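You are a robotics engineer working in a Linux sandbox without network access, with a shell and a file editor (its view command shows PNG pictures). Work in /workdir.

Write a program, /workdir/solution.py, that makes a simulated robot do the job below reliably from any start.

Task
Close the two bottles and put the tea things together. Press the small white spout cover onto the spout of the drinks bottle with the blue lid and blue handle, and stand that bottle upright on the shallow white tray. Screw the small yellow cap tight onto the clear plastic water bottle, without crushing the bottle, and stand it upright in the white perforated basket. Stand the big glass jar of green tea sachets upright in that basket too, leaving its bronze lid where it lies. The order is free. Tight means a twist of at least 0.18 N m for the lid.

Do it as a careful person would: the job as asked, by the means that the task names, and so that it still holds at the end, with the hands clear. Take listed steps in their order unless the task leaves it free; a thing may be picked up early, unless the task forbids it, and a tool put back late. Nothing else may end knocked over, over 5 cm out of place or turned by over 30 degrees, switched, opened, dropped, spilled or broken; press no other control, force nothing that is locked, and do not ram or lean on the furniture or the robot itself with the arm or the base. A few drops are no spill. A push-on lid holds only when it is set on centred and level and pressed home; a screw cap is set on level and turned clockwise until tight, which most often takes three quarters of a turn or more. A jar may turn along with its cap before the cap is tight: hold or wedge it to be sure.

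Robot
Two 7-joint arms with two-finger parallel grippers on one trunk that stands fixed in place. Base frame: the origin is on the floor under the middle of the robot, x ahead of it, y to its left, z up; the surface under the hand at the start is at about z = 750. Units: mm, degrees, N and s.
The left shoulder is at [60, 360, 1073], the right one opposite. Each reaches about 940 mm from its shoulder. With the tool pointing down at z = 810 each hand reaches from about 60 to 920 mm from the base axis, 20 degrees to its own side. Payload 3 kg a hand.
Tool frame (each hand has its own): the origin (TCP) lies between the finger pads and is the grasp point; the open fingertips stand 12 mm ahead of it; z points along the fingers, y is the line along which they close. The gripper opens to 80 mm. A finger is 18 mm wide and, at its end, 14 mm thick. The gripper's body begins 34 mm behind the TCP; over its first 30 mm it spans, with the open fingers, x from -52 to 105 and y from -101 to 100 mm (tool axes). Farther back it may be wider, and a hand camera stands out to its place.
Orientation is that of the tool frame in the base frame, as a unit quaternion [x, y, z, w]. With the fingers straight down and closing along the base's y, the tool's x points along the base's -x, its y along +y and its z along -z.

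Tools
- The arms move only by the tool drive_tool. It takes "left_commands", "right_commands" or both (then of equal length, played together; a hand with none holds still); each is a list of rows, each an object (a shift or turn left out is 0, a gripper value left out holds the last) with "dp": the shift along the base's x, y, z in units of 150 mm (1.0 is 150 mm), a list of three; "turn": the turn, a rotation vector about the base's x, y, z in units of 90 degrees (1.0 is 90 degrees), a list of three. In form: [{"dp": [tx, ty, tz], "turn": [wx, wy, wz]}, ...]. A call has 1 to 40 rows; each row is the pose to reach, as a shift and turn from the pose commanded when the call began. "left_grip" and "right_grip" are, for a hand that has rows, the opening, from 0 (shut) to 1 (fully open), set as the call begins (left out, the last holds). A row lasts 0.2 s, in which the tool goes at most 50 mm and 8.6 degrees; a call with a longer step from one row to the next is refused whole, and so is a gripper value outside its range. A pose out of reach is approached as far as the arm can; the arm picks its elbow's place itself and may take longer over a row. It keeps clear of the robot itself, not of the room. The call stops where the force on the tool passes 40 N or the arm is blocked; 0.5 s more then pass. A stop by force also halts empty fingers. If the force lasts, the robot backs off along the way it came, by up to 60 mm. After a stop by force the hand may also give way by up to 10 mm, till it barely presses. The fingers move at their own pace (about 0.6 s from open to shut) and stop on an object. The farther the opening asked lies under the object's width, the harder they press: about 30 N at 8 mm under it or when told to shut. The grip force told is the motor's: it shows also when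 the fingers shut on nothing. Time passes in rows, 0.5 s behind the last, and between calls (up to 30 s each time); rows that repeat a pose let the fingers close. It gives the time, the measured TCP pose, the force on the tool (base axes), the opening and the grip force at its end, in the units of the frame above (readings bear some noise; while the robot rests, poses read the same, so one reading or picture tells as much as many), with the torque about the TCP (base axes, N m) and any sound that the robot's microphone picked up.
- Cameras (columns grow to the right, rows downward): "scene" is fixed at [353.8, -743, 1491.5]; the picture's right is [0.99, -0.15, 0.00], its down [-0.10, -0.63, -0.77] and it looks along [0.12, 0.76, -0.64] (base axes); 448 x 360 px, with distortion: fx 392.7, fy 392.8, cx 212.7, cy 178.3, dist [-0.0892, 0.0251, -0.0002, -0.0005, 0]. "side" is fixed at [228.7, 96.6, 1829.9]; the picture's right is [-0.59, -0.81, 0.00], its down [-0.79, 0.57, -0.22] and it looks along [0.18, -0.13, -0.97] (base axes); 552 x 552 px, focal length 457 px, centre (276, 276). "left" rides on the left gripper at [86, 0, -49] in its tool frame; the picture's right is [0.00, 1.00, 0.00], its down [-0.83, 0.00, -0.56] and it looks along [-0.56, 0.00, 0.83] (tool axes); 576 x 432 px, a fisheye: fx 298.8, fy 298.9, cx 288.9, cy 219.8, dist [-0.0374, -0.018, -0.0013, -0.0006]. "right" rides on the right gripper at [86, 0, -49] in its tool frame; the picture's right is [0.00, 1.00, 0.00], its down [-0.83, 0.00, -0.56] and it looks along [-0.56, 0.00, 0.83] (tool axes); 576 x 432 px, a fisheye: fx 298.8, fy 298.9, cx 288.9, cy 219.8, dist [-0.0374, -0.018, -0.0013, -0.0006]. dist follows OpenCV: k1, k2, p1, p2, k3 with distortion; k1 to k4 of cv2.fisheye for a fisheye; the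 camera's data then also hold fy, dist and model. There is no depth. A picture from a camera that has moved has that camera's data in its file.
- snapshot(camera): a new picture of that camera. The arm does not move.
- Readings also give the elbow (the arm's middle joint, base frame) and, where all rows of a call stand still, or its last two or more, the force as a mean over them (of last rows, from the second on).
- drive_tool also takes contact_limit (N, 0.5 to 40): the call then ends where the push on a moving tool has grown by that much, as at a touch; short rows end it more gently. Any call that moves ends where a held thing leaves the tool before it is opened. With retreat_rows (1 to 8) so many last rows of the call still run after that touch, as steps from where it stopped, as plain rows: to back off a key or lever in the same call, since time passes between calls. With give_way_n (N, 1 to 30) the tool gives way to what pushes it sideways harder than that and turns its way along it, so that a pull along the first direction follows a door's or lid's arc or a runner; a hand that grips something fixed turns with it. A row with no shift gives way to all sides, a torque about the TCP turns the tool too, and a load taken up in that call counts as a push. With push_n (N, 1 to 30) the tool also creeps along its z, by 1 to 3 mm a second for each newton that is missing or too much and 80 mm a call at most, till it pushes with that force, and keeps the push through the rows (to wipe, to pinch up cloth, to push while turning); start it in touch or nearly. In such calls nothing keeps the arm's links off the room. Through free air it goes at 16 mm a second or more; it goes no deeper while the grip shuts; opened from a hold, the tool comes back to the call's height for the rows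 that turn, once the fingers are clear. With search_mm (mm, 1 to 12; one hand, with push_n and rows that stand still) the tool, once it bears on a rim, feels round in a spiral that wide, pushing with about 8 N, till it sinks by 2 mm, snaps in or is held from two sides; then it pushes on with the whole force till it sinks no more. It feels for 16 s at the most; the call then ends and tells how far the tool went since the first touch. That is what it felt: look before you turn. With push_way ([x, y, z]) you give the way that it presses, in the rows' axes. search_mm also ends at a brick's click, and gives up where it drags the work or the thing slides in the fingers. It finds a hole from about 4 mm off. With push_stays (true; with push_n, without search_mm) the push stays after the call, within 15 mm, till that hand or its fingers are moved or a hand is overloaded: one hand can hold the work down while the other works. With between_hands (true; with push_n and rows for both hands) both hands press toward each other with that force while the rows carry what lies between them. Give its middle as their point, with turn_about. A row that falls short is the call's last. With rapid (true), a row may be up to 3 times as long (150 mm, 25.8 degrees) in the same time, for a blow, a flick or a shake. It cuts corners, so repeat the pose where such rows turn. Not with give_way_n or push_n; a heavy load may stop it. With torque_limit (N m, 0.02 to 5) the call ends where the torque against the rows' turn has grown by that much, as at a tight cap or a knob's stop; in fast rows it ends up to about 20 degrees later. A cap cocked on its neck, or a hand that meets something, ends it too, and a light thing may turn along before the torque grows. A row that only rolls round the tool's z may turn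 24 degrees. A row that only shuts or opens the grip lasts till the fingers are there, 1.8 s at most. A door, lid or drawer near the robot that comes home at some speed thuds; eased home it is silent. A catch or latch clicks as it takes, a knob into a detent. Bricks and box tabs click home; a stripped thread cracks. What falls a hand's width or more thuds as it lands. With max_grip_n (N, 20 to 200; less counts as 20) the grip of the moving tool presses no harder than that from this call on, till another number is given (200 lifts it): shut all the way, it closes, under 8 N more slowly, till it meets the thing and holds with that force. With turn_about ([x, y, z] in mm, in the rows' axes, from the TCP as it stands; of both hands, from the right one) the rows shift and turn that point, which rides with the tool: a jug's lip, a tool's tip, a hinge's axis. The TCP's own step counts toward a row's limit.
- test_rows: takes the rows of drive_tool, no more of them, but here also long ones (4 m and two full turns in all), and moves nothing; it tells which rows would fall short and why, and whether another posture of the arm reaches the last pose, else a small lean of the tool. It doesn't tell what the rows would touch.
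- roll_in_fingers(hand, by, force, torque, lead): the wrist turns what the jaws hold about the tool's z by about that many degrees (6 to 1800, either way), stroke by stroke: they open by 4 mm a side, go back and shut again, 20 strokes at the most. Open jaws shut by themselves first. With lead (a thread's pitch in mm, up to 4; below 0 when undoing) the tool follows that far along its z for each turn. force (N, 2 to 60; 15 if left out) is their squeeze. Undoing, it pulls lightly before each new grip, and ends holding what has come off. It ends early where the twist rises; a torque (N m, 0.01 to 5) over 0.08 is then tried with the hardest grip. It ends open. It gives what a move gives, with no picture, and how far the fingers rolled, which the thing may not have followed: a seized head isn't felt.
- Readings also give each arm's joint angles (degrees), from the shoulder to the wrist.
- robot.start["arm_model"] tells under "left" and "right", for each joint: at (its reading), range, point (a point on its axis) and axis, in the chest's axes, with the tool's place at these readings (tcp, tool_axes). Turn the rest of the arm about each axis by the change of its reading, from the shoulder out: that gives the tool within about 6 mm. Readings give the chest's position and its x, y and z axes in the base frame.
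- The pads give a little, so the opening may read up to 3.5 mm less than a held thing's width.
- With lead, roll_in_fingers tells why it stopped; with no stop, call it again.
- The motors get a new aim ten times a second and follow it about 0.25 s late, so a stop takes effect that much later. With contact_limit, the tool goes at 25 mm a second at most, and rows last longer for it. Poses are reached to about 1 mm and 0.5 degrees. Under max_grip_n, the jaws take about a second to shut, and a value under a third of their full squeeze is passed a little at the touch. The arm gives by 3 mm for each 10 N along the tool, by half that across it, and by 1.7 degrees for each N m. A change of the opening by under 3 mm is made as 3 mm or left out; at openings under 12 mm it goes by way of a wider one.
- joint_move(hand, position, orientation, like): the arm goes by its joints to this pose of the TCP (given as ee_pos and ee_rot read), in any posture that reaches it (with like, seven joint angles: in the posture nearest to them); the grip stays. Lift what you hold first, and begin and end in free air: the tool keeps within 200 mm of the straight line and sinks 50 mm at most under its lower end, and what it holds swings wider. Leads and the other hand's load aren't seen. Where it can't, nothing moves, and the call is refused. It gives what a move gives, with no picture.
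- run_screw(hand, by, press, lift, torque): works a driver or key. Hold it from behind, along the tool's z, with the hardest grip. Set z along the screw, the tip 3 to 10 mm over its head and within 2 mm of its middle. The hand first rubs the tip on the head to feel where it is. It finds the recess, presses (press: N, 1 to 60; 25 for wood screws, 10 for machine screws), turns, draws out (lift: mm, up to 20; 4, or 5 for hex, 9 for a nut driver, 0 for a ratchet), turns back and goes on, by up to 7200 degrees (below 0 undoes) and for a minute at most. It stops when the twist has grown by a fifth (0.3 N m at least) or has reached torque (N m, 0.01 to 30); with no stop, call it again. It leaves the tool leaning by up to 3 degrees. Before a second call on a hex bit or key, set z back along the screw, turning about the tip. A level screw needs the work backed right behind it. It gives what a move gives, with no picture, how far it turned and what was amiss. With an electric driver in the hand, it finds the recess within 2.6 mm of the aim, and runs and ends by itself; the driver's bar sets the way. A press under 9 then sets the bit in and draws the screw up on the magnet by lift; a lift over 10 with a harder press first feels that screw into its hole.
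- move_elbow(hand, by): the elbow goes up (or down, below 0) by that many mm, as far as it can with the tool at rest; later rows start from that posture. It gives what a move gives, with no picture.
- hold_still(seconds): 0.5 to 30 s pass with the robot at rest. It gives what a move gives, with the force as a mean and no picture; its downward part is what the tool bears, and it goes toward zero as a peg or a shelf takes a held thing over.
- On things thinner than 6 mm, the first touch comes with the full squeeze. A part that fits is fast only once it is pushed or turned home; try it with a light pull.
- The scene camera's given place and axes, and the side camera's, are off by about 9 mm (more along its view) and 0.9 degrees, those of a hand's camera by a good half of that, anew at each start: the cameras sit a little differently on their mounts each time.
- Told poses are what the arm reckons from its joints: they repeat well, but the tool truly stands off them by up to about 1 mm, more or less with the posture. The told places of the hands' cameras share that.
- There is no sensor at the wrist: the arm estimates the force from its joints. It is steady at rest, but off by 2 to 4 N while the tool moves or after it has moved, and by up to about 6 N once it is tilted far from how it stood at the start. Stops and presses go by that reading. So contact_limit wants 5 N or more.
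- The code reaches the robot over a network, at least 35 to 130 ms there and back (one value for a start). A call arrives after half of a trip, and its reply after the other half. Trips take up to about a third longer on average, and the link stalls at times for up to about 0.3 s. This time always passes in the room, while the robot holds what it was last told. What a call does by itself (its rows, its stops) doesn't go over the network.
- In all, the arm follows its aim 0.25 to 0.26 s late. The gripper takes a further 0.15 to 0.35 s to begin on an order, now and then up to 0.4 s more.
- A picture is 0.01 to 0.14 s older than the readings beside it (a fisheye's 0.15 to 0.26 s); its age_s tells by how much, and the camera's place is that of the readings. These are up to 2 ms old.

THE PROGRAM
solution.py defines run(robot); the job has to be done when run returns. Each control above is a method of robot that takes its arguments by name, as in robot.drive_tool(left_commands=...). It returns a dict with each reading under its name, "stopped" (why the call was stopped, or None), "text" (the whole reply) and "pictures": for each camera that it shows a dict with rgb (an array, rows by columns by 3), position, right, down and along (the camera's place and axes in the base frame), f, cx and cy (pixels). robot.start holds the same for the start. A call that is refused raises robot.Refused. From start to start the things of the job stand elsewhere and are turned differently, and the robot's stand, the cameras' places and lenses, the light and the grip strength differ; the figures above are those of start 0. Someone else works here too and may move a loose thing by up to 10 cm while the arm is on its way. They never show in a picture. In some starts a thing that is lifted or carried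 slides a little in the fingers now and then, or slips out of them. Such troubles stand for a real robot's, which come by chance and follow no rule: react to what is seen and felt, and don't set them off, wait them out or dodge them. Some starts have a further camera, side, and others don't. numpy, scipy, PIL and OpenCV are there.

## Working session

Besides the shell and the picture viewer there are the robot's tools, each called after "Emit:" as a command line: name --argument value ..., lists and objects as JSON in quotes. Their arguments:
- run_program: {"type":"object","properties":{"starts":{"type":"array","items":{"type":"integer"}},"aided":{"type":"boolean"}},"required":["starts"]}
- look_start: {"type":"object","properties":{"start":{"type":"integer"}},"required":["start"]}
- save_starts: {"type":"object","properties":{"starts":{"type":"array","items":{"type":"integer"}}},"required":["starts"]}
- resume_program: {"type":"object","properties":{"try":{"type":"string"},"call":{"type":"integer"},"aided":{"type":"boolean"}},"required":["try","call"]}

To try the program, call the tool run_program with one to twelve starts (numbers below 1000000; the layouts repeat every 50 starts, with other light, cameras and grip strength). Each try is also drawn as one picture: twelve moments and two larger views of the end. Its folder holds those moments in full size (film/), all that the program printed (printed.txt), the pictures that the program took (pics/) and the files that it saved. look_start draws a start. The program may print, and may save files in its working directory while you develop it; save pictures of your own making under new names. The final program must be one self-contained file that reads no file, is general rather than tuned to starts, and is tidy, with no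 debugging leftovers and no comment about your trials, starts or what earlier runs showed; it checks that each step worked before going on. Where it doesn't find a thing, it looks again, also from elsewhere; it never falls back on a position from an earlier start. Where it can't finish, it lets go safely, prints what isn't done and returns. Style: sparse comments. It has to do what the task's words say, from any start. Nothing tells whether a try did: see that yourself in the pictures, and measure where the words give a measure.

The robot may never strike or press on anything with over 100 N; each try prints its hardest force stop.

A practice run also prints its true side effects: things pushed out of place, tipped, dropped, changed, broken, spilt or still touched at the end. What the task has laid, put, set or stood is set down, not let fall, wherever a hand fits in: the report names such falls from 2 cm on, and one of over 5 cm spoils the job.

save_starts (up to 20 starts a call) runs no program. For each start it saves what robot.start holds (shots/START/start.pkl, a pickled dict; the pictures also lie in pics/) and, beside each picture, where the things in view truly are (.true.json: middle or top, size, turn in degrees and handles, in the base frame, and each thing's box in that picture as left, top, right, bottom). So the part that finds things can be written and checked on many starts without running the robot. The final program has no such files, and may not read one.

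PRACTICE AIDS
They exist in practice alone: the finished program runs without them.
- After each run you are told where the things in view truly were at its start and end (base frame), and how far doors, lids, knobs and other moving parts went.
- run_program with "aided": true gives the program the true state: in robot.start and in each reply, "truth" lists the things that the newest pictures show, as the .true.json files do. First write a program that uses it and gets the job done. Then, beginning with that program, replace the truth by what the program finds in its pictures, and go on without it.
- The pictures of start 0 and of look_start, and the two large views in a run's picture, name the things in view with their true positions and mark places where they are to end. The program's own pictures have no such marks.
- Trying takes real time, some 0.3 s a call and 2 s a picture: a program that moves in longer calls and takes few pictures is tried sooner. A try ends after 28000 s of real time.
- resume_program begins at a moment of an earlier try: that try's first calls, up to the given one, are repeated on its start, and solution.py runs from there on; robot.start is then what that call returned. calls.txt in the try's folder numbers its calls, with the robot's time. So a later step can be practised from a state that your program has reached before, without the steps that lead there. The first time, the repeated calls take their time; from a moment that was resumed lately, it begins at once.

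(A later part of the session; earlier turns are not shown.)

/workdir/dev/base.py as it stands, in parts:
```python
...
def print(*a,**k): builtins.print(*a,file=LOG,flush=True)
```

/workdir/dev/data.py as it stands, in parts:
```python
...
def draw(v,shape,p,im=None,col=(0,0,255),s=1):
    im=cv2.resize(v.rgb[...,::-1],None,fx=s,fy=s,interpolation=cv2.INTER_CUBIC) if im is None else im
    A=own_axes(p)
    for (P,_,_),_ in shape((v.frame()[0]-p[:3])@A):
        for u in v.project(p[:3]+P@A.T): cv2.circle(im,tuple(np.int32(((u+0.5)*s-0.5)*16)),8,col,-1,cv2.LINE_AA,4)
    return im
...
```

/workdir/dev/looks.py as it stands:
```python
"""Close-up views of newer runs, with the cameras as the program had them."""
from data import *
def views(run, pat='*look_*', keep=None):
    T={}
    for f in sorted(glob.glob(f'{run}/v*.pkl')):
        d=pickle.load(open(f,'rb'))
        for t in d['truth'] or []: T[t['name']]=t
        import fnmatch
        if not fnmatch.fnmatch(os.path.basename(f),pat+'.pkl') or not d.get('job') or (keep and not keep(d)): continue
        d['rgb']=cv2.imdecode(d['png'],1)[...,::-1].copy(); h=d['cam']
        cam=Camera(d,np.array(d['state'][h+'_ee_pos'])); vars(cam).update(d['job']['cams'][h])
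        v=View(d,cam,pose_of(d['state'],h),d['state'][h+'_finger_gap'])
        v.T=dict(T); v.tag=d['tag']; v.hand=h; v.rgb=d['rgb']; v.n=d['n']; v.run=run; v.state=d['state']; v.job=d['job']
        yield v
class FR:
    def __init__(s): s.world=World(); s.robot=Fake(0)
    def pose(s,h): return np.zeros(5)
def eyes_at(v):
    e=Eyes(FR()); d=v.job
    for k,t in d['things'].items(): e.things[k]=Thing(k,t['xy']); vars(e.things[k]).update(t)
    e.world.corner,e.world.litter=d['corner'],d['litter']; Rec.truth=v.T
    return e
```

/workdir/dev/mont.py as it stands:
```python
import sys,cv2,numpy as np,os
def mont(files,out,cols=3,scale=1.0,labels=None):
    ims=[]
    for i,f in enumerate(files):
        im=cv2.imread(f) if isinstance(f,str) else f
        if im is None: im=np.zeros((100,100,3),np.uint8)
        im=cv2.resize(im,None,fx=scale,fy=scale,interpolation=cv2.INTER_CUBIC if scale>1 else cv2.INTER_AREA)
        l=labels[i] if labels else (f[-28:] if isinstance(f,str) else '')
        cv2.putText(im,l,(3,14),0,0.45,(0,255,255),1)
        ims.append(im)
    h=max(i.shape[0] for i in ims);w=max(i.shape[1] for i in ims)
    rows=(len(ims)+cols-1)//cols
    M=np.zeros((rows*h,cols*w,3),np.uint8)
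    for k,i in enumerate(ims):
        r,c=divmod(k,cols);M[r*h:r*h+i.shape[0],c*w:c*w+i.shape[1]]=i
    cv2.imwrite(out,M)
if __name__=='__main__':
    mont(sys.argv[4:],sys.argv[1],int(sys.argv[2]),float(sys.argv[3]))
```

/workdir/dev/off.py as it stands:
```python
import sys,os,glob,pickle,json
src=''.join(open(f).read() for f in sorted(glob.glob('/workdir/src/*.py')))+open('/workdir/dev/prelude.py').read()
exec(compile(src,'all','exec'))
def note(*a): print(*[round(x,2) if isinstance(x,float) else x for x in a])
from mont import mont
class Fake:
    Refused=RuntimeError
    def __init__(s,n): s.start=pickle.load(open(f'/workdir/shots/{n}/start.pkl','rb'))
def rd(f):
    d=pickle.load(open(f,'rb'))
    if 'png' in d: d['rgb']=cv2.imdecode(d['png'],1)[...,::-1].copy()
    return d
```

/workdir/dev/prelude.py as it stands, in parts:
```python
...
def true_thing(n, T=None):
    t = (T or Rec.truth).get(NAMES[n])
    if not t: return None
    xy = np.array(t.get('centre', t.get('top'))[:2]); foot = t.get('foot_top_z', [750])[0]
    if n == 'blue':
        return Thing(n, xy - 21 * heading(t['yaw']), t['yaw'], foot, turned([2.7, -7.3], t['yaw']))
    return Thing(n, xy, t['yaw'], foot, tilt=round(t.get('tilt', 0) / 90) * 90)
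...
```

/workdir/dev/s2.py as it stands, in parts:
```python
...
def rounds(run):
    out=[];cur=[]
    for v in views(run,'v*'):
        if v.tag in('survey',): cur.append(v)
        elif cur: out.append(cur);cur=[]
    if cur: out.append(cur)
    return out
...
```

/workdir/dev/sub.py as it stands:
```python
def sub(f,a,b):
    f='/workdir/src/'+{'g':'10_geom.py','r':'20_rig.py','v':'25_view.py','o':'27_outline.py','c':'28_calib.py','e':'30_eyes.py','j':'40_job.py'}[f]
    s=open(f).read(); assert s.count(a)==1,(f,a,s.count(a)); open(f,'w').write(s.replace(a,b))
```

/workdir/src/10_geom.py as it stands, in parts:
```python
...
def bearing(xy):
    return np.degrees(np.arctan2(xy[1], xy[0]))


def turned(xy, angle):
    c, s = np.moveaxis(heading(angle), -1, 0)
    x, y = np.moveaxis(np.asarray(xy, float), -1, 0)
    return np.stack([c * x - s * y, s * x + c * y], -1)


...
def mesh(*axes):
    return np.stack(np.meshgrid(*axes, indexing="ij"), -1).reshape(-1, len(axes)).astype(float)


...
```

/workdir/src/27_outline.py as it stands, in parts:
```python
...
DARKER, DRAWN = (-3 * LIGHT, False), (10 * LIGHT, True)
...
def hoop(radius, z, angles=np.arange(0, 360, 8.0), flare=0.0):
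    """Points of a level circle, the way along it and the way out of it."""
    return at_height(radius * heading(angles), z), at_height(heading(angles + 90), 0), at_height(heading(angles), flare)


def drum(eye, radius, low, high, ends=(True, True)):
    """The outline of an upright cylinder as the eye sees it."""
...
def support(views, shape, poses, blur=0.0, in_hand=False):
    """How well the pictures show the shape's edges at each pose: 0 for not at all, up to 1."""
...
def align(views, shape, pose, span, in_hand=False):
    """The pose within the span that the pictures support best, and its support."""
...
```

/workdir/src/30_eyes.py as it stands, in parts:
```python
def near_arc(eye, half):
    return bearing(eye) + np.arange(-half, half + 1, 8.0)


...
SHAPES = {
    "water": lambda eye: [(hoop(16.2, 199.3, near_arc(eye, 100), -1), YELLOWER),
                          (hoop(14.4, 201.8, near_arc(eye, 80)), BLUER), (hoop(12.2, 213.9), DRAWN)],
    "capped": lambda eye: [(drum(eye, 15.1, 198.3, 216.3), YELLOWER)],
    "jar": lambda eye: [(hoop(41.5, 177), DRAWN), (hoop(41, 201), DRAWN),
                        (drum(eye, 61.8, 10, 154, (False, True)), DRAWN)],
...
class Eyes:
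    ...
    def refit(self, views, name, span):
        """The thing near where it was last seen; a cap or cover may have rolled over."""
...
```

```bash
cd /workdir/dev && grep -v "water/capped\|blue/spout\|hollow\|unwind" ../runs/032_start126/log.txt | grep -v "see \(basket\|tray\)" | awk -F'[][|]' '$2>=30 && $2<=100' | cut -c1-170; cat > s5.py <<'EOF'
from looks import *
import off; off.note=off.chk=lambda *a:None
ims=[];L=[]
for run in sorted(glob.glob('/workdir/runs/029_*')+glob.glob('/workdir/runs/03[02]_*')):
    for v in views(run,'*look_jar'):
        e=eyes_at(v); t=true_thing('jar',v.T)
        if t.tilt: continue
        th,s=e.refit([v],'jar',12); err=th.xy-t.xy
        L.append((np.linalg.norm(err),s,run[-12:],v.n,turned(err,-v.pose[3]),turned(t.xy-v.pose[:2],-v.pose[3]),v.pose[2:],v,th,t))
L.sort(key=lambda x:-x[0])
for x in L[:14]: print(*x[:7])
for x in L[:4]:
    v,th,t=x[7:]; im=draw(v,SHAPES['jar'],th.pose(),s=1.5); im=draw(v,SHAPES['jar'],t.pose(),im,col=(0,255,0),s=1.5); ims.append(im)
mont(ims,'/tmp/a.png',2)
EOF
python3 s5.py
```

```text
[30|85]   see water [776.2 179.4]   score 2.64 [0.2 0.4] 
[35|100] set down water True [ 0.3  0.2  1.3 -0.1 -0.2] 26.0
[38|108] station [373.4 -29.4] left -100.0 45
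[40|114]   see cap [529.4  98.2]   score 2.26 [-0.6 -1.8] 
[43|116]   see cap [529.6  98.8]   score 2.26 [-0.4 -1.2] 
[47|123] MOVED lid [530.0, 100.0, 817.0] -> [476.0, 27.0, 756.0] yaw -90.0 -74.0 tilt 0 L [260.0, 529.7, 1149.6] R [529.2, 98.7, 963.5]
[47|123] HEARD ['heard: thud']
[47|123] STOP stopped in row 4 (right hand): the held thing left the tool; the commanded pose is now the measured one
[47|123] SETBACK the right arm was stopped on its way: stopped in row 4 (right hand): the held thing left the tool; the commanded pose is now the measured one ~~~~~~~~~^^
[64|159]   see jar [654.2 -90.4]   score 2.64 [2.6] [-0.8 -2.4] 
[64|159]   see water [371.3 -31.5]   score 5.15 [5.2] [-0.7 -1.5] 
[64|159]   see blue [ 624.8 -257.3]   score 2.82 [2.8] [ 0.9 -0.4] 1.0
[64|159]   see cap [475.   26.6]   score 2.23 [2.2] [-1.  -0.4] 
[64|159]   see cover [489.1 -10.8]   score 2.22 [2.2] [-0.9 -0.8] 
[64|159] STEP screw the cap tight onto the water bottle
[64|159] transfer water right [30.  0.  0.] [30.  0.  0.] [371.3 -31.5] [273.  45.]
[66|169]   see water [372.3 -31.4]   score 2.81 [ 0.3 -1.4] 
[71|177] STOP stopped in row 5 (right hand): the held thing left the tool; the commanded pose is now the measured one
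[71|177] LOST right [342.6 -15.3 976.5  30.   -0.1] F [1.2, -2.3, -1.1] M [0.59, 0.13, 0.12] gap 0.0 gf 23.0 q [-20 -27  70 143  33  52  -4] stopped in row 5 (right hand)
[72|177]     T water [373.0, -31.0, 856.0] yaw 153.0 tilt 0 [750.0, 963.0]
[74|180] SETBACK the water didn't arrive: stopped in row 5 (right hand): the held thing left the tool; the commanded pose is now the measured one ~~~~~~~~~~^^^^^^^^^^^^^^
[94|223]   see jar [654.6 -90.3]   score 2.57 [2.6] [-0.4 -2.3] 
[94|223]   see water [372.7 -32.5]   score 4.24 [0.1 4.2] [-0.3 -1.5] 
[94|223]   see blue [ 624.7 -257.3]   score 2.85 [2.9] [ 0.7 -0.4] 1.0
[94|223]   see cap [475.1  26.7]   score 2.71 [2.7] [-0.9 -0.3] 
[94|223]   see cover [489.5 -10.5]   score 2.19 [2.2] [-0.5 -0.5] 
[94|223] STEP stand the jar in the basket
[94|223] transfer jar left [-30.   0.   1.] [-30.   0.   1.] [654.6 -90.3] [ 431.2 -203.2]
[96|233]   see jar [656.1 -87.3]   score 1.62 [1.1 0.7] 
10.090411599632594 1.4004706946374936 032_start125 95 [9.86 2.15] [-0.95 40.87] [1017.4   -44.94   20.28]
5.517815606061877 1.1819952597349754 030_start113 90 [3.97 3.83] [ 1.32 39.03] [1026.9   -29.56   29.56]
5.338904967313054 1.6000351632476613 030_start120 97 [4.49 2.88] [ 1.69 39.37] [997.5   30.13  -0.22]
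3.3774585952310354 1.4287179999543858 030_start116 92 [ 3.35 -0.45] [  0.73 -38.84] [996.8   29.91   0.13]
3.159960690024482 1.4755034696630962 030_start119 93 [2.48 1.96] [ -0.29 -37.2 ] [995.7  -29.91  -0.33]
2.93167640821766 1.7186575515715083 029_start108 89 [ 1.54 -2.5 ] [  0.6 -37. ] [996.7   89.84   0.08]
2.8649620961716056 1.6546355753324817 029_start103 100 [0.46 2.83] [  0.58 -40.69] [997.5   59.9   -0.33]
2.812673605753074 1.8008905886604103 029_start100 101 [ 2.46 -1.37] [ -0.04 -39.51] [997.1   29.8   -0.28]
2.6782179826332286 1.8395512898763022 032_start122 91 [2.67 0.18] [ 0.96 39.1 ] [995.9   30.13  -0.14]
2.5381849445026656 1.6251322744302374 029_start102 94 [ 2.28 -1.11] [  0.51 -38.93] [998.3   30.16  -0.14]
2.3966936861017514 1.5575858382059093 032_start123 97 [1.01 2.17] [ 0.26 39.69] [996.8  -14.82  -0.23]
2.3917991397690566 1.7013569119610366 030_start111 92 [ 2.39 -0.03] [ 0.38 40.82] [997.2   29.55   0.39]
2.146263104211597 1.574802080790202 029_start101 95 [-2.08  0.52] [  0.54 -39.51] [996.5   30.13   0.22]
2.1396553460779613 1.8995889803258386 030_start110 122 [0.25 2.12] [  1.2 -40.8] [997.5   90.    -0.24]
```

View /tmp/a.png

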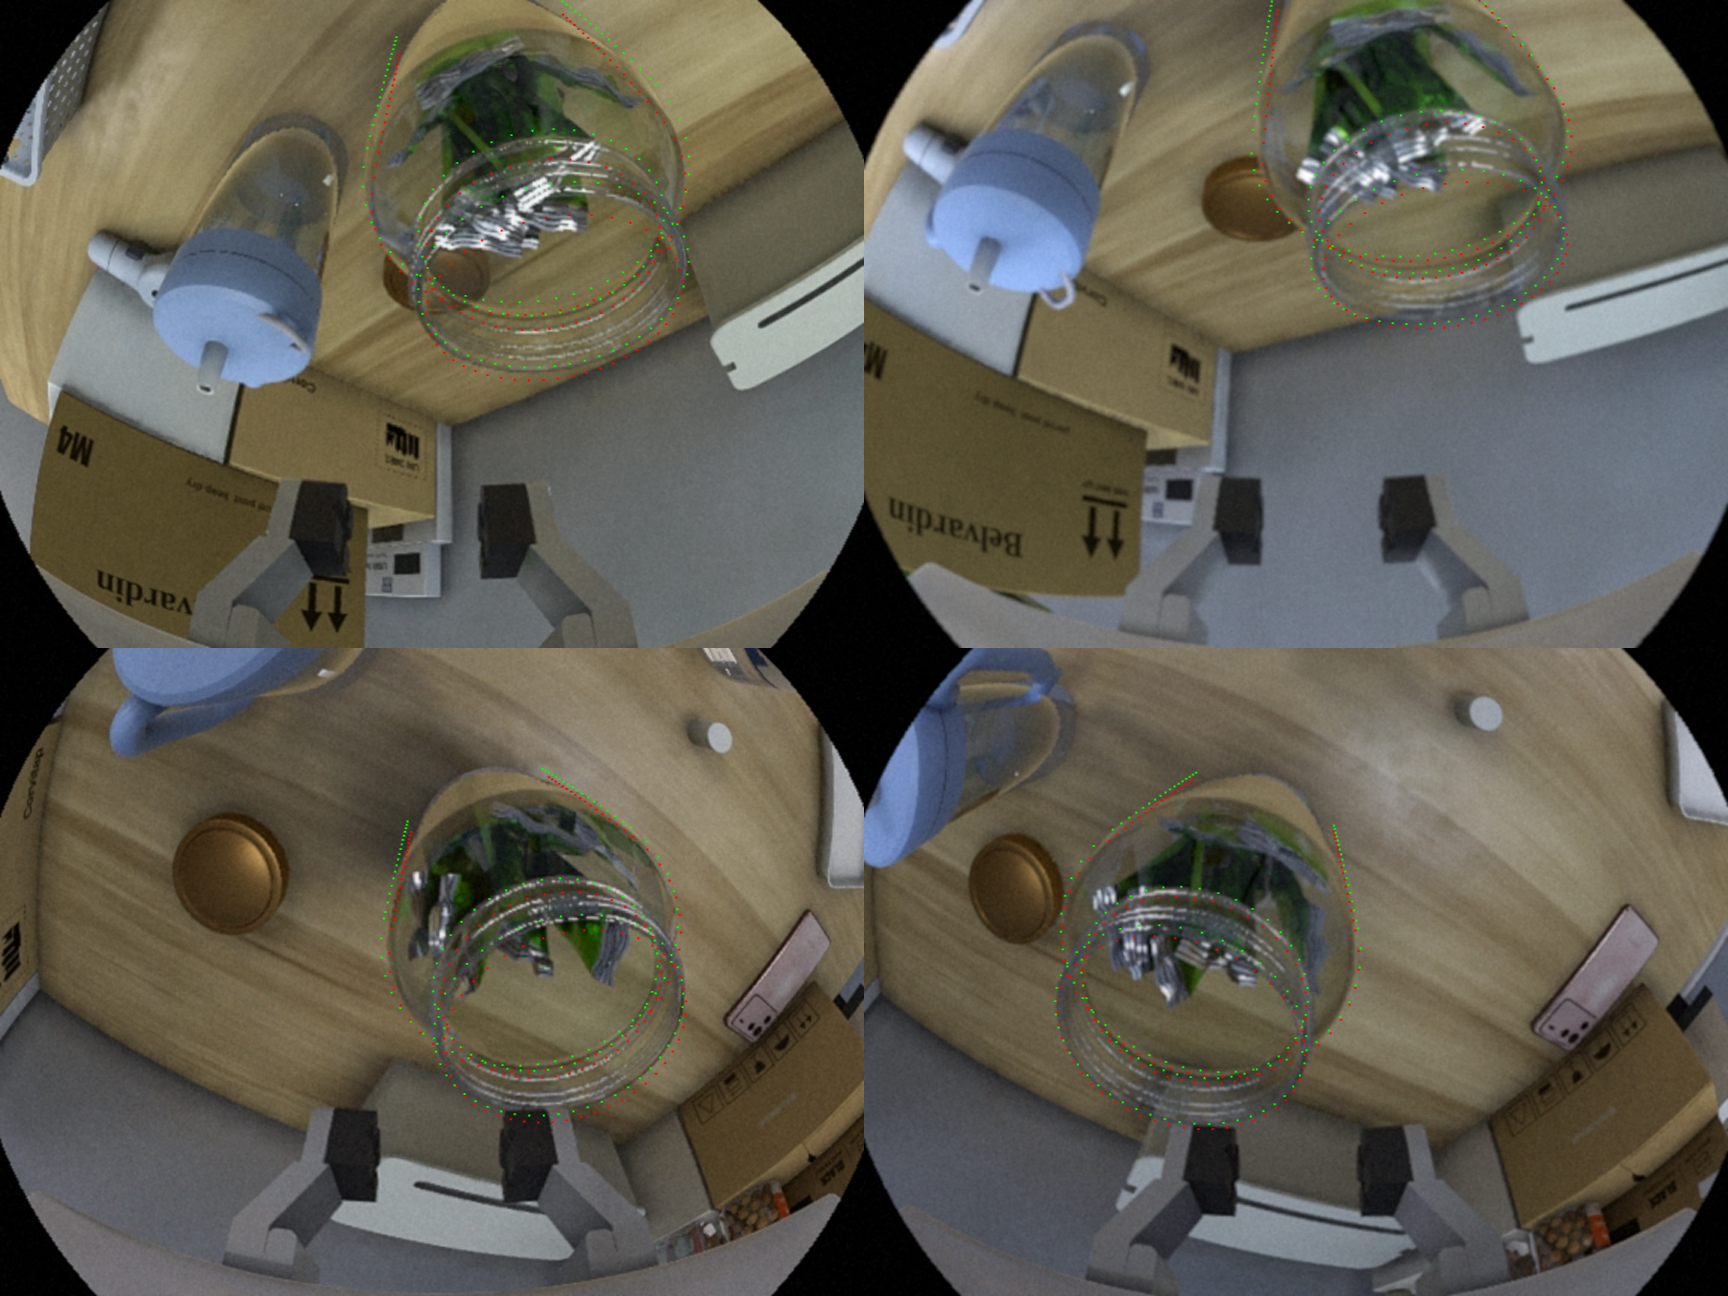

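```bash
cd /workdir/dev && cat > s6.py <<'EOF'
from looks import *
import off; off.note=off.chk=lambda *a:None
V=[]
for run in sorted(glob.glob('/workdir/runs/029_*')+glob.glob('/workdir/runs/03[02]_*')+glob.glob('/workdir/runs/021_*')):
    for v in views(run,'*look_jar'):
        t=true_thing('jar',v.T)
        if not t.tilt and not run.endswith('116'): V.append((v,t))
print(len(V))
if __name__=='__main__':
    def mean(shape): return np.mean([support([v],shape,t.pose()[None])[0] for v,t in V[::2]])
    np.set_printoptions(precision=0,suppress=True,linewidth=250)
    rs=np.arange(52,66,1.0); print('sides  ',rs)
    for z in range(5,170,15): print(z,'\t',100*np.array([mean(lambda e:[(drum(e,r,z,z+15,(False,False)),DRAWN)]) for r in rs]))
    rs=np.arange(35,47,1.0)
    for nm,f in(('near',lambda e:near_arc(e,70)),('far',lambda e:near_arc(-e,70))):
        print(nm,'   ',rs)
        for z in range(170,206,2): print(z,'\t',100*np.array([mean(lambda e:[(hoop(r,z,f(e)),DRAWN)]) for r in rs]))
EOF
time python3 s6.py
```

```text
45
sides   [52. 53. 54. 55. 56. 57. 58. 59. 60. 61. 62. 63. 64. 65.]
5 	 [5. 6. 7. 8. 6. 4. 3. 3. 2. 2. 1. 1. 1. 1.]
20 	 [6. 4. 6. 7. 7. 6. 4. 2. 2. 2. 2. 2. 2. 3.]
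35 	 [5. 4. 3. 5. 8. 8. 6. 3. 1. 1. 1. 0. 1. 2.]
50 	 [4. 4. 4. 5. 6. 6. 8. 7. 3. 2. 1. 1. 1. 0.]
65 	 [5. 4. 3. 4. 6. 5. 6. 8. 6. 3. 2. 2. 0. 0.]
80 	 [ 4.  4.  4.  4.  4.  6.  8.  7.  8.  5.  2. -0. -0. -1.]
95 	 [ 3.  4.  5.  5.  6.  5.  6.  8.  9.  8.  4.  1. -1. -0.]
110 	 [ 4.  5.  5.  6.  6.  6.  7.  7. 10.  9.  7.  3. -1. -1.]
125 	 [ 3.  3.  3.  4.  5.  8.  9.  9. 12. 10. 10.  4.  1. -0.]
140 	 [ 3.  2.  2.  2.  4.  8. 10. 13. 16. 11.  9.  4.  0. -0.]
155 	 [ 2.  2.  2.  3.  5.  8. 10. 14. 13.  8.  5.  1. -0. -1.]
near     [35. 36. 37. 38. 39. 40. 41. 42. 43. 44. 45. 46.]
170 	 [15. 19. 16. 21. 22. 12.  3.  2.  2. -2. -1.  0.]
172 	 [12. 16. 18. 18. 24. 21.  8.  3.  2.  0. -2. -1.]
174 	 [15. 13. 16. 20. 20. 25. 20.  7.  2.  0. -0. -2.]
176 	 [12. 13. 13. 16. 20. 21. 25. 19.  4.  0. -2. -2.]
178 	 [11. 16. 12. 12. 18. 21. 20. 25. 16.  2. -3. -1.]
180 	 [13. 12. 15. 12. 14. 18. 19. 23. 23. 10. -0. -2.]
182 	 [13. 14. 15. 14. 12. 15. 19. 17. 22. 18.  6. -0.]
184 	 [12. 12. 15. 13. 16. 15. 15. 18. 19. 20. 15.  4.]
186 	 [12. 12. 13. 13. 13. 17. 14. 16. 17. 17. 17. 12.]
188 	 [11. 13. 13. 12. 14. 15. 18. 13. 15. 17. 13. 13.]
190 	 [ 7. 11. 13. 13. 15. 15. 16. 18. 13. 14. 15. 13.]
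192 	 [10. 10. 12. 14. 14. 16. 16. 16. 15. 11. 13. 11.]
194 	 [ 7. 11. 12. 14. 14. 16. 17. 15. 14. 15. 10. 13.]
196 	 [ 2.  8. 12. 13. 14. 15. 16. 14. 12. 11. 13. 10.]
198 	 [-2. -0.  9. 12. 13. 15. 16. 16. 12. 10. 10. 11.]
200 	 [-3. -3.  2.  9. 16. 13. 14. 14. 14.  9.  7.  9.]
202 	 [-3. -3. -0.  3. 11. 16. 14. 13. 13. 11.  8.  7.]
204 	 [-2. -2. -0. -0.  5. 11. 14. 13. 13. 11.  8.  6.]
far     [35. 36. 37. 38. 39. 40. 41. 42. 43. 44. 45. 46.]
170 	 [ 4.  4.  4.  4.  5.  6.  6.  9. 12. 16. 20. 20.]
172 	 [ 5.  5.  6.  6.  6.  9. 12. 16. 21. 22. 25. 25.]
174 	 [ 6.  5.  7.  9. 12. 16. 21. 24. 27. 26. 20. 17.]
176 	 [ 7. 10. 12. 16. 19. 24. 27. 26. 20. 18. 15. 13.]
178 	 [13. 16. 19. 23. 27. 24. 20. 20. 16. 14. 17. 18.]
180 	 [19. 23. 27. 24. 22. 20. 16. 15. 17. 19. 16. 14.]
182 	 [25. 23. 22. 20. 16. 16. 18. 21. 15. 12. 16. 10.]
184 	 [22. 20. 17. 16. 19. 20. 15. 16. 16.  9.  6.  8.]
186 	 [18. 19. 18. 18. 14. 17. 15.  8.  6.  9. 13. 15.]
188 	 [18. 15. 13. 15. 13.  8.  8. 11. 15. 17. 16. 14.]
190 	 [14. 15. 11. 10.  9. 11. 15. 19. 15. 13. 15. 15.]
192 	 [10. 10. 11. 13. 15. 18. 13. 15. 17. 14. 15. 17.]
194 	 [11. 14. 16. 17. 15. 17. 13. 15. 15. 15. 15. 16.]
196 	 [15. 14. 16. 16. 13. 16. 16. 13. 14. 15. 15. 14.]
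198 	 [17. 15. 14. 14. 13. 14. 14. 15. 17. 15. 14. 10.]
200 	 [15. 14. 13. 13. 14. 16. 16. 17. 14. 10.  5.  2.]
202 	 [13. 13. 14. 16. 16. 16. 13.  7.  3.  3.  3.  2.]
204 	 [15. 15. 15. 15. 11.  6.  3.  3.  3.  2.  2.  2.]
real	0m11.414s
user	0m8.038s
sys	0m0.583s
```

```bash
cd /workdir/dev && cat > s7.py <<'EOF'
from s6 import *
from s2 import rounds
F=(False,False)
def taper(e,k=0,top=True): return [(drum(e,r+k,a,b,(False,top and b==154)),DRAWN) for r,a,b in((56.5,10,55),(58.7,55,105),(61,105,154))]
SH={'old':SHAPES['jar'],
 'taper':lambda e:[(hoop(41.5,177),DRAWN),(hoop(41,201),DRAWN)]+taper(e),
 'taper+1':lambda e:[(hoop(41.5,177),DRAWN),(hoop(41,201),DRAWN)]+taper(e,0.8),
 'taper notop':lambda e:[(hoop(41.5,177),DRAWN),(hoop(41,201),DRAWN)]+taper(e,0.5,False),
 'taper200':lambda e:[(hoop(41.3,176.5),DRAWN),(hoop(40.5,200),DRAWN)]+taper(e,0.5),
 'taper199':lambda e:[(hoop(41.3,176.5),DRAWN),(hoop(41,199),DRAWN)]+taper(e,0.5),
 'twice':lambda e:[(hoop(41.3,176.5,np.arange(0,360,4.)),DRAWN),(hoop(40.5,200),DRAWN)]+taper(e,0.5),
 'short':lambda e:[(hoop(41.3,176.5),DRAWN),(hoop(40.5,200),DRAWN),(drum(e,61,100,154,(False,True)),DRAWN)],
}
G=[]
for run in sorted(glob.glob('/workdir/runs/029_*')+glob.glob('/workdir/runs/032_*')):
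    R=rounds(run)
    for vs in R[1:2]+R[3:4]:
        t=true_thing('jar',vs[-1].T)
        if not t.tilt: G.append((vs,t))
rng=np.random.default_rng(0); off1=rng.uniform(-5,5,(200,2))
for k,sh in SH.items():
    for nm,S,span in(('near',[([v],t) for v,t in V],24),('far',G,16)):
        E=[];Sc=[]
        for i,(vs,t) in enumerate(S):
            p,s=align(vs,sh,t.pose()+np.r_[off1[i],0,0,0],(span,span,0,0,0)); E.append(np.linalg.norm(p[:2]-t.xy)); Sc.append(s)
        print(f'{k:12s}',nm,'rms',np.sqrt(np.mean(np.square(E))).round(2),np.sort(E)[::-1][:5].round(1),'score',np.sort(Sc)[:3].round(3).tolist(),np.median(Sc).round(3),flush=True)
EOF
time python3 s7.py
```

```text
45
old          near rms 2.74 [9.  8.  6.6 4.5 3. ] score [0.171, 0.193, 0.2] 0.257
old          far rms 2.53 [7.  6.8 4.8 4.5 3.8] score [0.162, 0.177, 0.182] 0.228
taper        near rms 1.62 [2.8 2.6 2.6 2.5 2.4] score [0.214, 0.215, 0.235] 0.281Traceback (most recent call last):
  File "/workdir/dev/s7.py", line 25, in <module>
    p,s=align(vs,sh,t.pose()+np.r_[off1[i],0,0,0],(span,span,0,0,0)); E.append(np.linalg.norm(p[:2]-t.xy)); Sc.append(s)
        ~~~~~^^^^^^^^^^^^^^^^^^^^^^^^^^^^^^^^^^^^^^^^^^^^^^^^^^^^^^^
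  File "all", line 773, in align
  File "all", line 746, in support
ValueError: not enough values to unpack (expected 3, got 0)

real	0m29.936s
user	0m25.090s
sys	0m2.665s
```

```bash
cd /workdir/dev && cat > /tmp/ed.py <<'EOF'
from sub import sub
sub('o','''def drum(eye, radius, low, high, ends=(True, True)):
    """The outline of an upright cylinder as the eye sees it."""
    toward = bearing(eye)
    half = np.degrees(np.arccos(min(1, radius / np.hypot(*eye[:2]))))
''','''def drum(eye, radius, low, high, ends=(True, True), taper=0.0):
    """The outline of an upright cylinder as the eye sees it; its sides may draw in toward the bottom."""
    toward = bearing(eye)
    half = np.degrees(np.arccos(min(1, radius / np.hypot(*eye[:2]))))
''')
sub('o','''    if half > 0:
        angles, z = mesh((toward - half, toward + half), np.arange(low + 1, high, 0.14 * radius)).T
        points, _, out = hoop(radius, z, angles)
''','''    if half > 0 or not parts:
        angles, z = mesh((toward - half, toward + half), np.arange(low + 1, high, 0.14 * radius)).T
        points, _, out = hoop(radius - taper * (high - z[:, None]), z, angles)
''')
EOF
PYTHONPATH=. python3 /tmp/ed.py; python3 - <<'EOF'
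s=open('s7.py').read()
a=s.index('def taper'); b=s.index('G=[]')
s=s[:a]+'''def mk(r1,z1,r2,z2,R,tp,top=True): return lambda e:[(hoop(r1,z1),DRAWN),(hoop(r2,z2),DRAWN),(drum(e,R,10,154,(False,top),tp),DRAWN)]
SH={str(a):mk(*a) for a in [(41.5,177,41,201,61.8,.04),(41.3,176.5,40.5,200,61.8,.04),(41.3,176.5,41,200,61.3,.04),(41.3,176.5,41,200,62.3,.04),(41.3,176.5,41,200,61.8,.03),(41.3,176.5,41,200,61.8,.05)]}
'''+s[b:]
open('s7.py','w').write(s)
EOF
time python3 s7.py
```

```text
45
(41.5, 177, 41, 201, 61.8, 0.04) near rms 1.56 [3.  2.8 2.8 2.5 2.4] score [0.2, 0.211, 0.218] 0.274
(41.5, 177, 41, 201, 61.8, 0.04) far rms 2.05 [5.  3.7 3.4 3.2 3.1] score [0.195, 0.206, 0.208] 0.24
(41.3, 176.5, 40.5, 200, 61.8, 0.04) near rms 1.81 [4.5 3.2 2.9 2.8 2.7] score [0.209, 0.218, 0.234] 0.285
(41.3, 176.5, 40.5, 200, 61.8, 0.04) far rms 1.97 [5.4 5.  3.9 3.2 3.1] score [0.188, 0.206, 0.211] 0.243
(41.3, 176.5, 41, 200, 61.3, 0.04) near rms 1.99 [4.2 3.1 3.1 2.9 2.8] score [0.212, 0.23, 0.245] 0.285
(41.3, 176.5, 41, 200, 61.3, 0.04) far rms 1.9 [5.2 4.7 4.4 3.5 3.4] score [0.194, 0.21, 0.22] 0.252
(41.3, 176.5, 41, 200, 62.3, 0.04) near rms 2.09 [4.9 4.4 4.2 3.4 3.1] score [0.196, 0.211, 0.231] 0.276
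(41.3, 176.5, 41, 200, 62.3, 0.04) far rms 1.65 [4.3 3.8 3.1 2.9 2.6] score [0.189, 0.203, 0.205] 0.236
(41.3, 176.5, 41, 200, 61.8, 0.03) near rms 2.07 [4.9 4.2 3.2 3.1 2.9] score [0.203, 0.209, 0.232] 0.28
(41.3, 176.5, 41, 200, 61.8, 0.03) far rms 1.68 [4.5 3.8 3.2 3.1 2.6] score [0.19, 0.198, 0.209] 0.238
(41.3, 176.5, 41, 200, 61.8, 0.05) near rms 1.96 [4.2 3.4 3.  3.  2.9] score [0.204, 0.225, 0.233] 0.281
(41.3, 176.5, 41, 200, 61.8, 0.05) far rms 1.87 [5.3 4.7 4.7 3.8 2.8] score [0.197, 0.204, 0.217] 0.251
real	0m49.736s
user	0m47.527s
sys	0m2.086s
```

```bash
cd /workdir/dev && PYTHONPATH=. python3 -c "
from sub import sub
sub('e','(drum(eye, 61.8, 10, 154, (False, True)), DRAWN)','(drum(eye, 61.8, 10, 154, (False, True), 0.04), DRAWN)')"; cat p6.py; echo ------; cat p5.py; echo -----; sed -n 1,200p mock.py; grep -h -A4 "raising\|raised" ../runs/02[67]*/log.txt | cut -c1-200 | head -60
```

```text
from rep import *
for run,n in (('025_start64',284),('025_start58',337),('025_start58',88)):
    job=job_from(run,n); rig=job.rig
    for h in HANDS:
        p=rig.parked[h]; q=rig.postures(h,p[None])[0][0]; rig.state.update({h+'_ee_pos':p[:3],h+'_ee_rot':[0,1,0,0],h+'_joint angles':np.degrees(q)}); rig.angles[h]=np.zeros(2)
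    t=job.things['cap']; print(run,{k:(v.xy.round().tolist(),round(v.yaw)) for k,v in job.things.items()},job.world.corner,np.array(job.world.litter)[:,:5].round().tolist())
    goals=list(islice(job.tipping_spots(t),8)); print([(g.xy.round().tolist(),g.yaw) for g in goals])
    for h in HANDS:
        w=job.ways(h,'cap'); c=job.rate_ways(h,t,w,target='cap'); print(h,w[np.isfinite(c)][:,:2].tolist())
    print(job.plan_transfer('cap',goals))
    S=job.world.solids(['cap']); im=np.zeros((90,110,3),np.uint8)
    G=mesh(np.arange(300,900,25),np.arange(-400,400,25)); free=S.plan_distance(G).min(-1)>25; out=np.where(free,'.','#').astype('U1')
    for h in HANDS:
        for az in HEADINGS*SIDE[h]:
            k=np.flatnonzero(free&(out=='.'))
            c=sum(rig.rate(h,make_pose(G[k],767,az,l),54,60,solids=S) for l in (-46,30)); out[k[np.isfinite(c)]]=h[0]
    print('\n'.join(''.join(r[::-1]) for r in out.reshape(24,-1)[::-1]))
------
from mock import *
rng=np.random.default_rng(1); R=Counter(); t0=time.time()
for n in range(0,30,2):
    job=make(n)
    if job is None: continue
    job.survey(); rig=job.rig
    for name,tilt in (('blue',90),):
        old=job.things[name]; S=job.world.solids([name])
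        for k in range(5):
            for _ in range(3000):
                box=job.things['tray' if name=='blue' else 'basket']; foot=old.xy+(box.xy-old.xy)*rng.uniform(0,1)+rng.normal(0,40,2); yaw=rng.uniform(-180,180)
                t=Thing(name,foot+(WAIST[name]+30)*heading(yaw),yaw,closed=name=='water',tilt=90)
                c=np.array(t.columns())
                if (S.plan_distance(c[:,:2]).min(-1)-c[:,2]).min()>0 and c[:,0].min()>job.world.corner[0]+20 and c[:,1].max()<job.world.corner[1]-20: break
            else: continue
            job.things[name]=t; out=''
            anyok=False
            for hand in HANDS:
                for az in HEADINGS*SIDE[hand]:
                    for rev in (0,1):
                        if abs(wrap(az+180*rev-yaw))<8:
                            leans=np.array([30,40]) if rev else np.array([-30,-45,-60])
                            P=job.grasp_pose(t,np.c_[az+0*leans,leans,0*leans])
                            q,sn=rig.postures(hand,P); room=rig.clearance(hand,q,P,40,solids=S); c=rig.rate(hand,P,40,look_height(P),solids=S)
                            out+=f' {hand[0]}{az}:'+''.join('Y' if x<np.inf else 's' if s_>=0.9 else 'c' if r<=10 else 'a' for x,s_,r in zip(c,sn,room)); anyok|=np.isfinite(c).any()
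            print(n,t.xy.round(),round(t.yaw),out,'OK' if job.plan_tipping(t) else ''); R[anyok]+=1
            job.things[name]=old
print(R)
-----
"""Kinematic stand-in for planning checks: python3 mock.py [-v] layouts (>=100: shuffled layouts)"""
from off import *
import off,time,inspect
V='-v' in sys.argv
if not V: off.note=lambda *a:None
off.st=lambda *a:None; off.tr=lambda *a:None
def truth(n):
    T={}
    for f in glob.glob(f'/workdir/shots/{n}/pics/*.true.json'):
        for t in json.load(open(f))['things']: T[t['name']]=t
    for f in sorted(glob.glob(f'/workdir/runs/*_start{n}/v*survey.pkl')+glob.glob(f'/workdir/runs/*_start{n+50}/v*survey.pkl'))[:10]:
        for t in pickle.load(open(f,'rb'))['truth'] or []: T.setdefault(t['name'],t)
    th={k:true_thing(k,T) for k in NAMES}
    d=np.round((th['jar'].xy-[705,-38.5])/50)*50
    th['cap']=Thing('cap',d+[580,150]); th['cover']=Thing('cover',d+[540,40])
    return th,d
def base(d):
    w=World(); w.corner=np.array([250,445.])+d
    w.litter=[(637+d[0],304+d[1],4,64,27,17,0,805),(822+d[0],-200+d[1],0,35,30,17,0,805),(597+d[0],-385+d[1],0,56,22,17,0,805)]
    return w
def layout(n):
    if n<100:
        th,d=truth(n); w=base(d); w.things.update(th); return w if all(th.values()) else None
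    rng=np.random.default_rng(n)
    while True:
        th,d=truth(rng.integers(30)); w=base(d); w.things.update({k:th[k] for k in('jar','cap','cover')}); ok=True
        for k in('basket','tray','water','blue'):
            for _ in range(30):
                t,e=truth(rng.integers(30)); t=t[k]
                if t is None: continue
                if k in BOXES and abs(e[0]-d[0])>50: continue
                t.xy=t.xy-e+d+rng.uniform(-25,25,2)
                if k=='blue': t.yaw=rng.uniform(-180,180); t.grip=turned(SPOUT,t.yaw)
                S=w.solids()
                if k in BOXES: g=S.plan_distance(t.xy+turned(mesh(*[np.linspace(-.5,.5,9)]*2)*BOXES[k][:2],t.yaw)).min()
                else: g=min(S.plan_distance(np.array(c[:2])).min()-c[2] for c in t.columns())
                if g>(3 if k in BOXES else 8): w.things[k]=t; break
            else: ok=False
        if ok: return w
RNG=np.random.default_rng(int(os.environ.get('SEED',0)))
class MRobot(Fake):
    def snapshot(s,**k): pass
class MRig(Rig):
    def call(s,control,**a):
        S=s.state=dict(s.state,stopped=None,text=''); s.calls+=1
        h=a.get('hand') or ('left' if 'left_commands' in a else 'right'); arm=s.arms[h]; q=s.joints(h)
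        who=[f.function for f in inspect.stack(0)[1:6]]
        if control=='joint_move': q=arm.solve(s.pose(h)[None],np.radians(a['like']))[0][0]
        if control=='move_elbow':
            ez=lambda q:arm.balls(q)[...,4,2]
            for _ in range(150):
                g=(ez(q+1e-3*np.eye(7))-ez(q)); q2,sh=arm.solve(s.pose(h)[None],np.clip(q+0.05*unit(g),arm.low,arm.high),30)
                if sh[0]>1: break
                q=q2[0]
        if control=='roll_in_fingers': S['fingers rolled']=230; S['stopped']='torque'
        if control=='drive_tool':
            g=a.get(h+'_grip')
            if g is not None: S[h+'_finger_gap']=g*80 if g>0 else 62 if 'steadying' in who else 30.5 if 'tighten' in who else s.job.width
            if a.get('push_n',0)>15: s.heard+='snap'
            if 'tighten' in who: S[OTHER[h]+'_moment']=[0,0,S[OTHER[h]+'_moment'][2]-0.4]
            p0=np.array(S[h+'_ee_pos']); R0=Rotation.from_quat(S[h+'_ee_rot']); last=np.zeros(6); rows=a[h+'_commands']
            assert len(rows)<=40
            for r in rows:
                x=np.r_[r.get('dp',[0,0,0]),r.get('turn',[0,0,0])]
                assert np.linalg.norm((x-last)[:3])*150<=50 and (Rotation.from_rotvec(x[3:]*90,degrees=True)*Rotation.from_rotvec(last[3:]*90,degrees=True).inv()).magnitude()<=np.radians(8.6),(who,x,last); last=x
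                p=p0+x[:3]*150
                if 'contact_limit' in a and ('set_down' in who or 'seat' in who): p[2]=max(p[2],p0[2]+rows[-1]['dp'][2]*150+(6 if 'set_down' in who else 4))
                S[h+'_ee_pos']=p; S[h+'_ee_rot']=(Rotation.from_rotvec(x[3:]*90,degrees=True)*R0).as_quat()
                pose=s.pose(h); s.angles[h]=pose[3:]; q,short=arm.solve(pose[None],q); q=q[0]
                if short[0]>3: s.bad.add(('short',who[2],who[3]))
                skip=[n for n in (s.job.load.get(h),s.job.target) if n]+(['water'] if 'steadying' in who else [])
                room=s.clearance(h,q,pose,s.gap(h),solids=s.world.solids(skip))
                if room<s.room[0] and 'learn_room' not in who[:3]: s.room=(round(float(room)),*who[1:4])
            d=s.drift(h,q,pose)
            if d>s.worst[0] and pose[2]<1040 and 'steadying' not in who and pose[4]<70: s.worst=(round(float(d)),*who[2:5])
        S[h+'_joint angles']=np.degrees(q)
        return S
class MEyes(Eyes):
    def snap(s,h): return None
    def find_table(s,v): s.world.corner=s.true.corner; s.table=np.ones(1,bool)
    def find(s,v,n):
        if n not in s.things and n in s.true.things: s.things[n]=s.true.things.pop(n)
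        if n in s.things: s.things[n].xy=s.things[n].xy+RNG.normal(0,1.5,2)
        return True
    def find_litter(s,v): s.world.litter=s.true.litter; return np.zeros(1,bool)
    def look(s,h,n):
        j=s.job; j.target=n
        if n=='blue' and 'press_cover' in [f.function for f in inspect.stack(0)[1:2]]: s.things[n].closed=True
        j.width=j.grip_of(n)[2]; s.things[n].xy=s.things[n].xy+RNG.normal(0,0.7,2); return s.things[n]
    def confirm(s,h,b): pass
    def slide(s,*a): return np.zeros(3)
off.Rig=MRig; off.Eyes=MEyes; off.calibrate=lambda v:None
def make(n):
    w=layout(n)
    if w is None: return None
    job=Job(MRobot(n%30)); r=job.rig; r.job=job.eyes.job=job; job.eyes.true=w; job.target=None; job.world.corner=w.corner
    r.calls=0; r.bad=set(); r.room=(99,); r.worst=(0,)
    return job
if __name__=='__main__':
    for n in [int(a) for a in sys.argv[1:] if a[0]!='-']:
        job=make(n); t=time.time()
        if job is None: continue
        job.run(); r=job.rig
        print(n,'calls',r.calls,'room',*r.room,'| drift',*r.worst,r.bad or '','%.0fs'%(time.time()-t),flush=True)
[250|634] raising blue [655.5 -38.7] 93.75 right [ 90 -45   0] 45 30
[252|642]   see blue [655.5 -36.6]  TILT 90 yaw 93 score 1.94 [ -6.8 116. ] 89.4
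[256|655] MOVED blue bottle lid [652.0, -57.0, 793.0] -> [653.0, -62.0, 928.0] yaw 5.0 30.0 tilt 4 L [260.0, 529.9, 1150.0] R [657.5, -59.7, 946.7]
[257|657] MOVED blue bottle lid [653.0, -62.0, 928.0] -> [652.0, -65.0, 925.0] yaw 30.0 31.0 tilt 10 L [260.0, 529.8, 1150.0] R [656.7, -66.5, 943.9]
[257|657] MOVED white spout cover [640.0, -10.0, 765.0] -> [635.0, 9.0, 765.0] yaw -90.0 -80.0 tilt 0 L [260.0, 529.8, 1150.0] R [656.7, -66.5, 943.9]
[257|657] raised right [656.7 -66.5 943.9  93.7  44.7] F [-2.0, 1.0, -5.6] M [0.14, -0.13, -0.25] gap 10.2 gf 33.0 q [-32  43  58 110  15  35 -92] 
[257|657]     T blue [670.0, -41.0, 839.0] yaw 30.0 tilt 10 [748.0, 930.0]
[258|658] set down blue True [-0.5  0.4  4.7  0.2 -0.3] 10.0
[259|660] MOVED blue bottle lid [652.0, -64.0, 924.0] -> [656.0, -39.0, 920.0] yaw 31.0 30.0 tilt 0 L [259.9, 529.9, 1150.0] R [656.4, -66.6, 942.6]
[262|662]    blue/spout/covered 0.81 1.36 0.23
```

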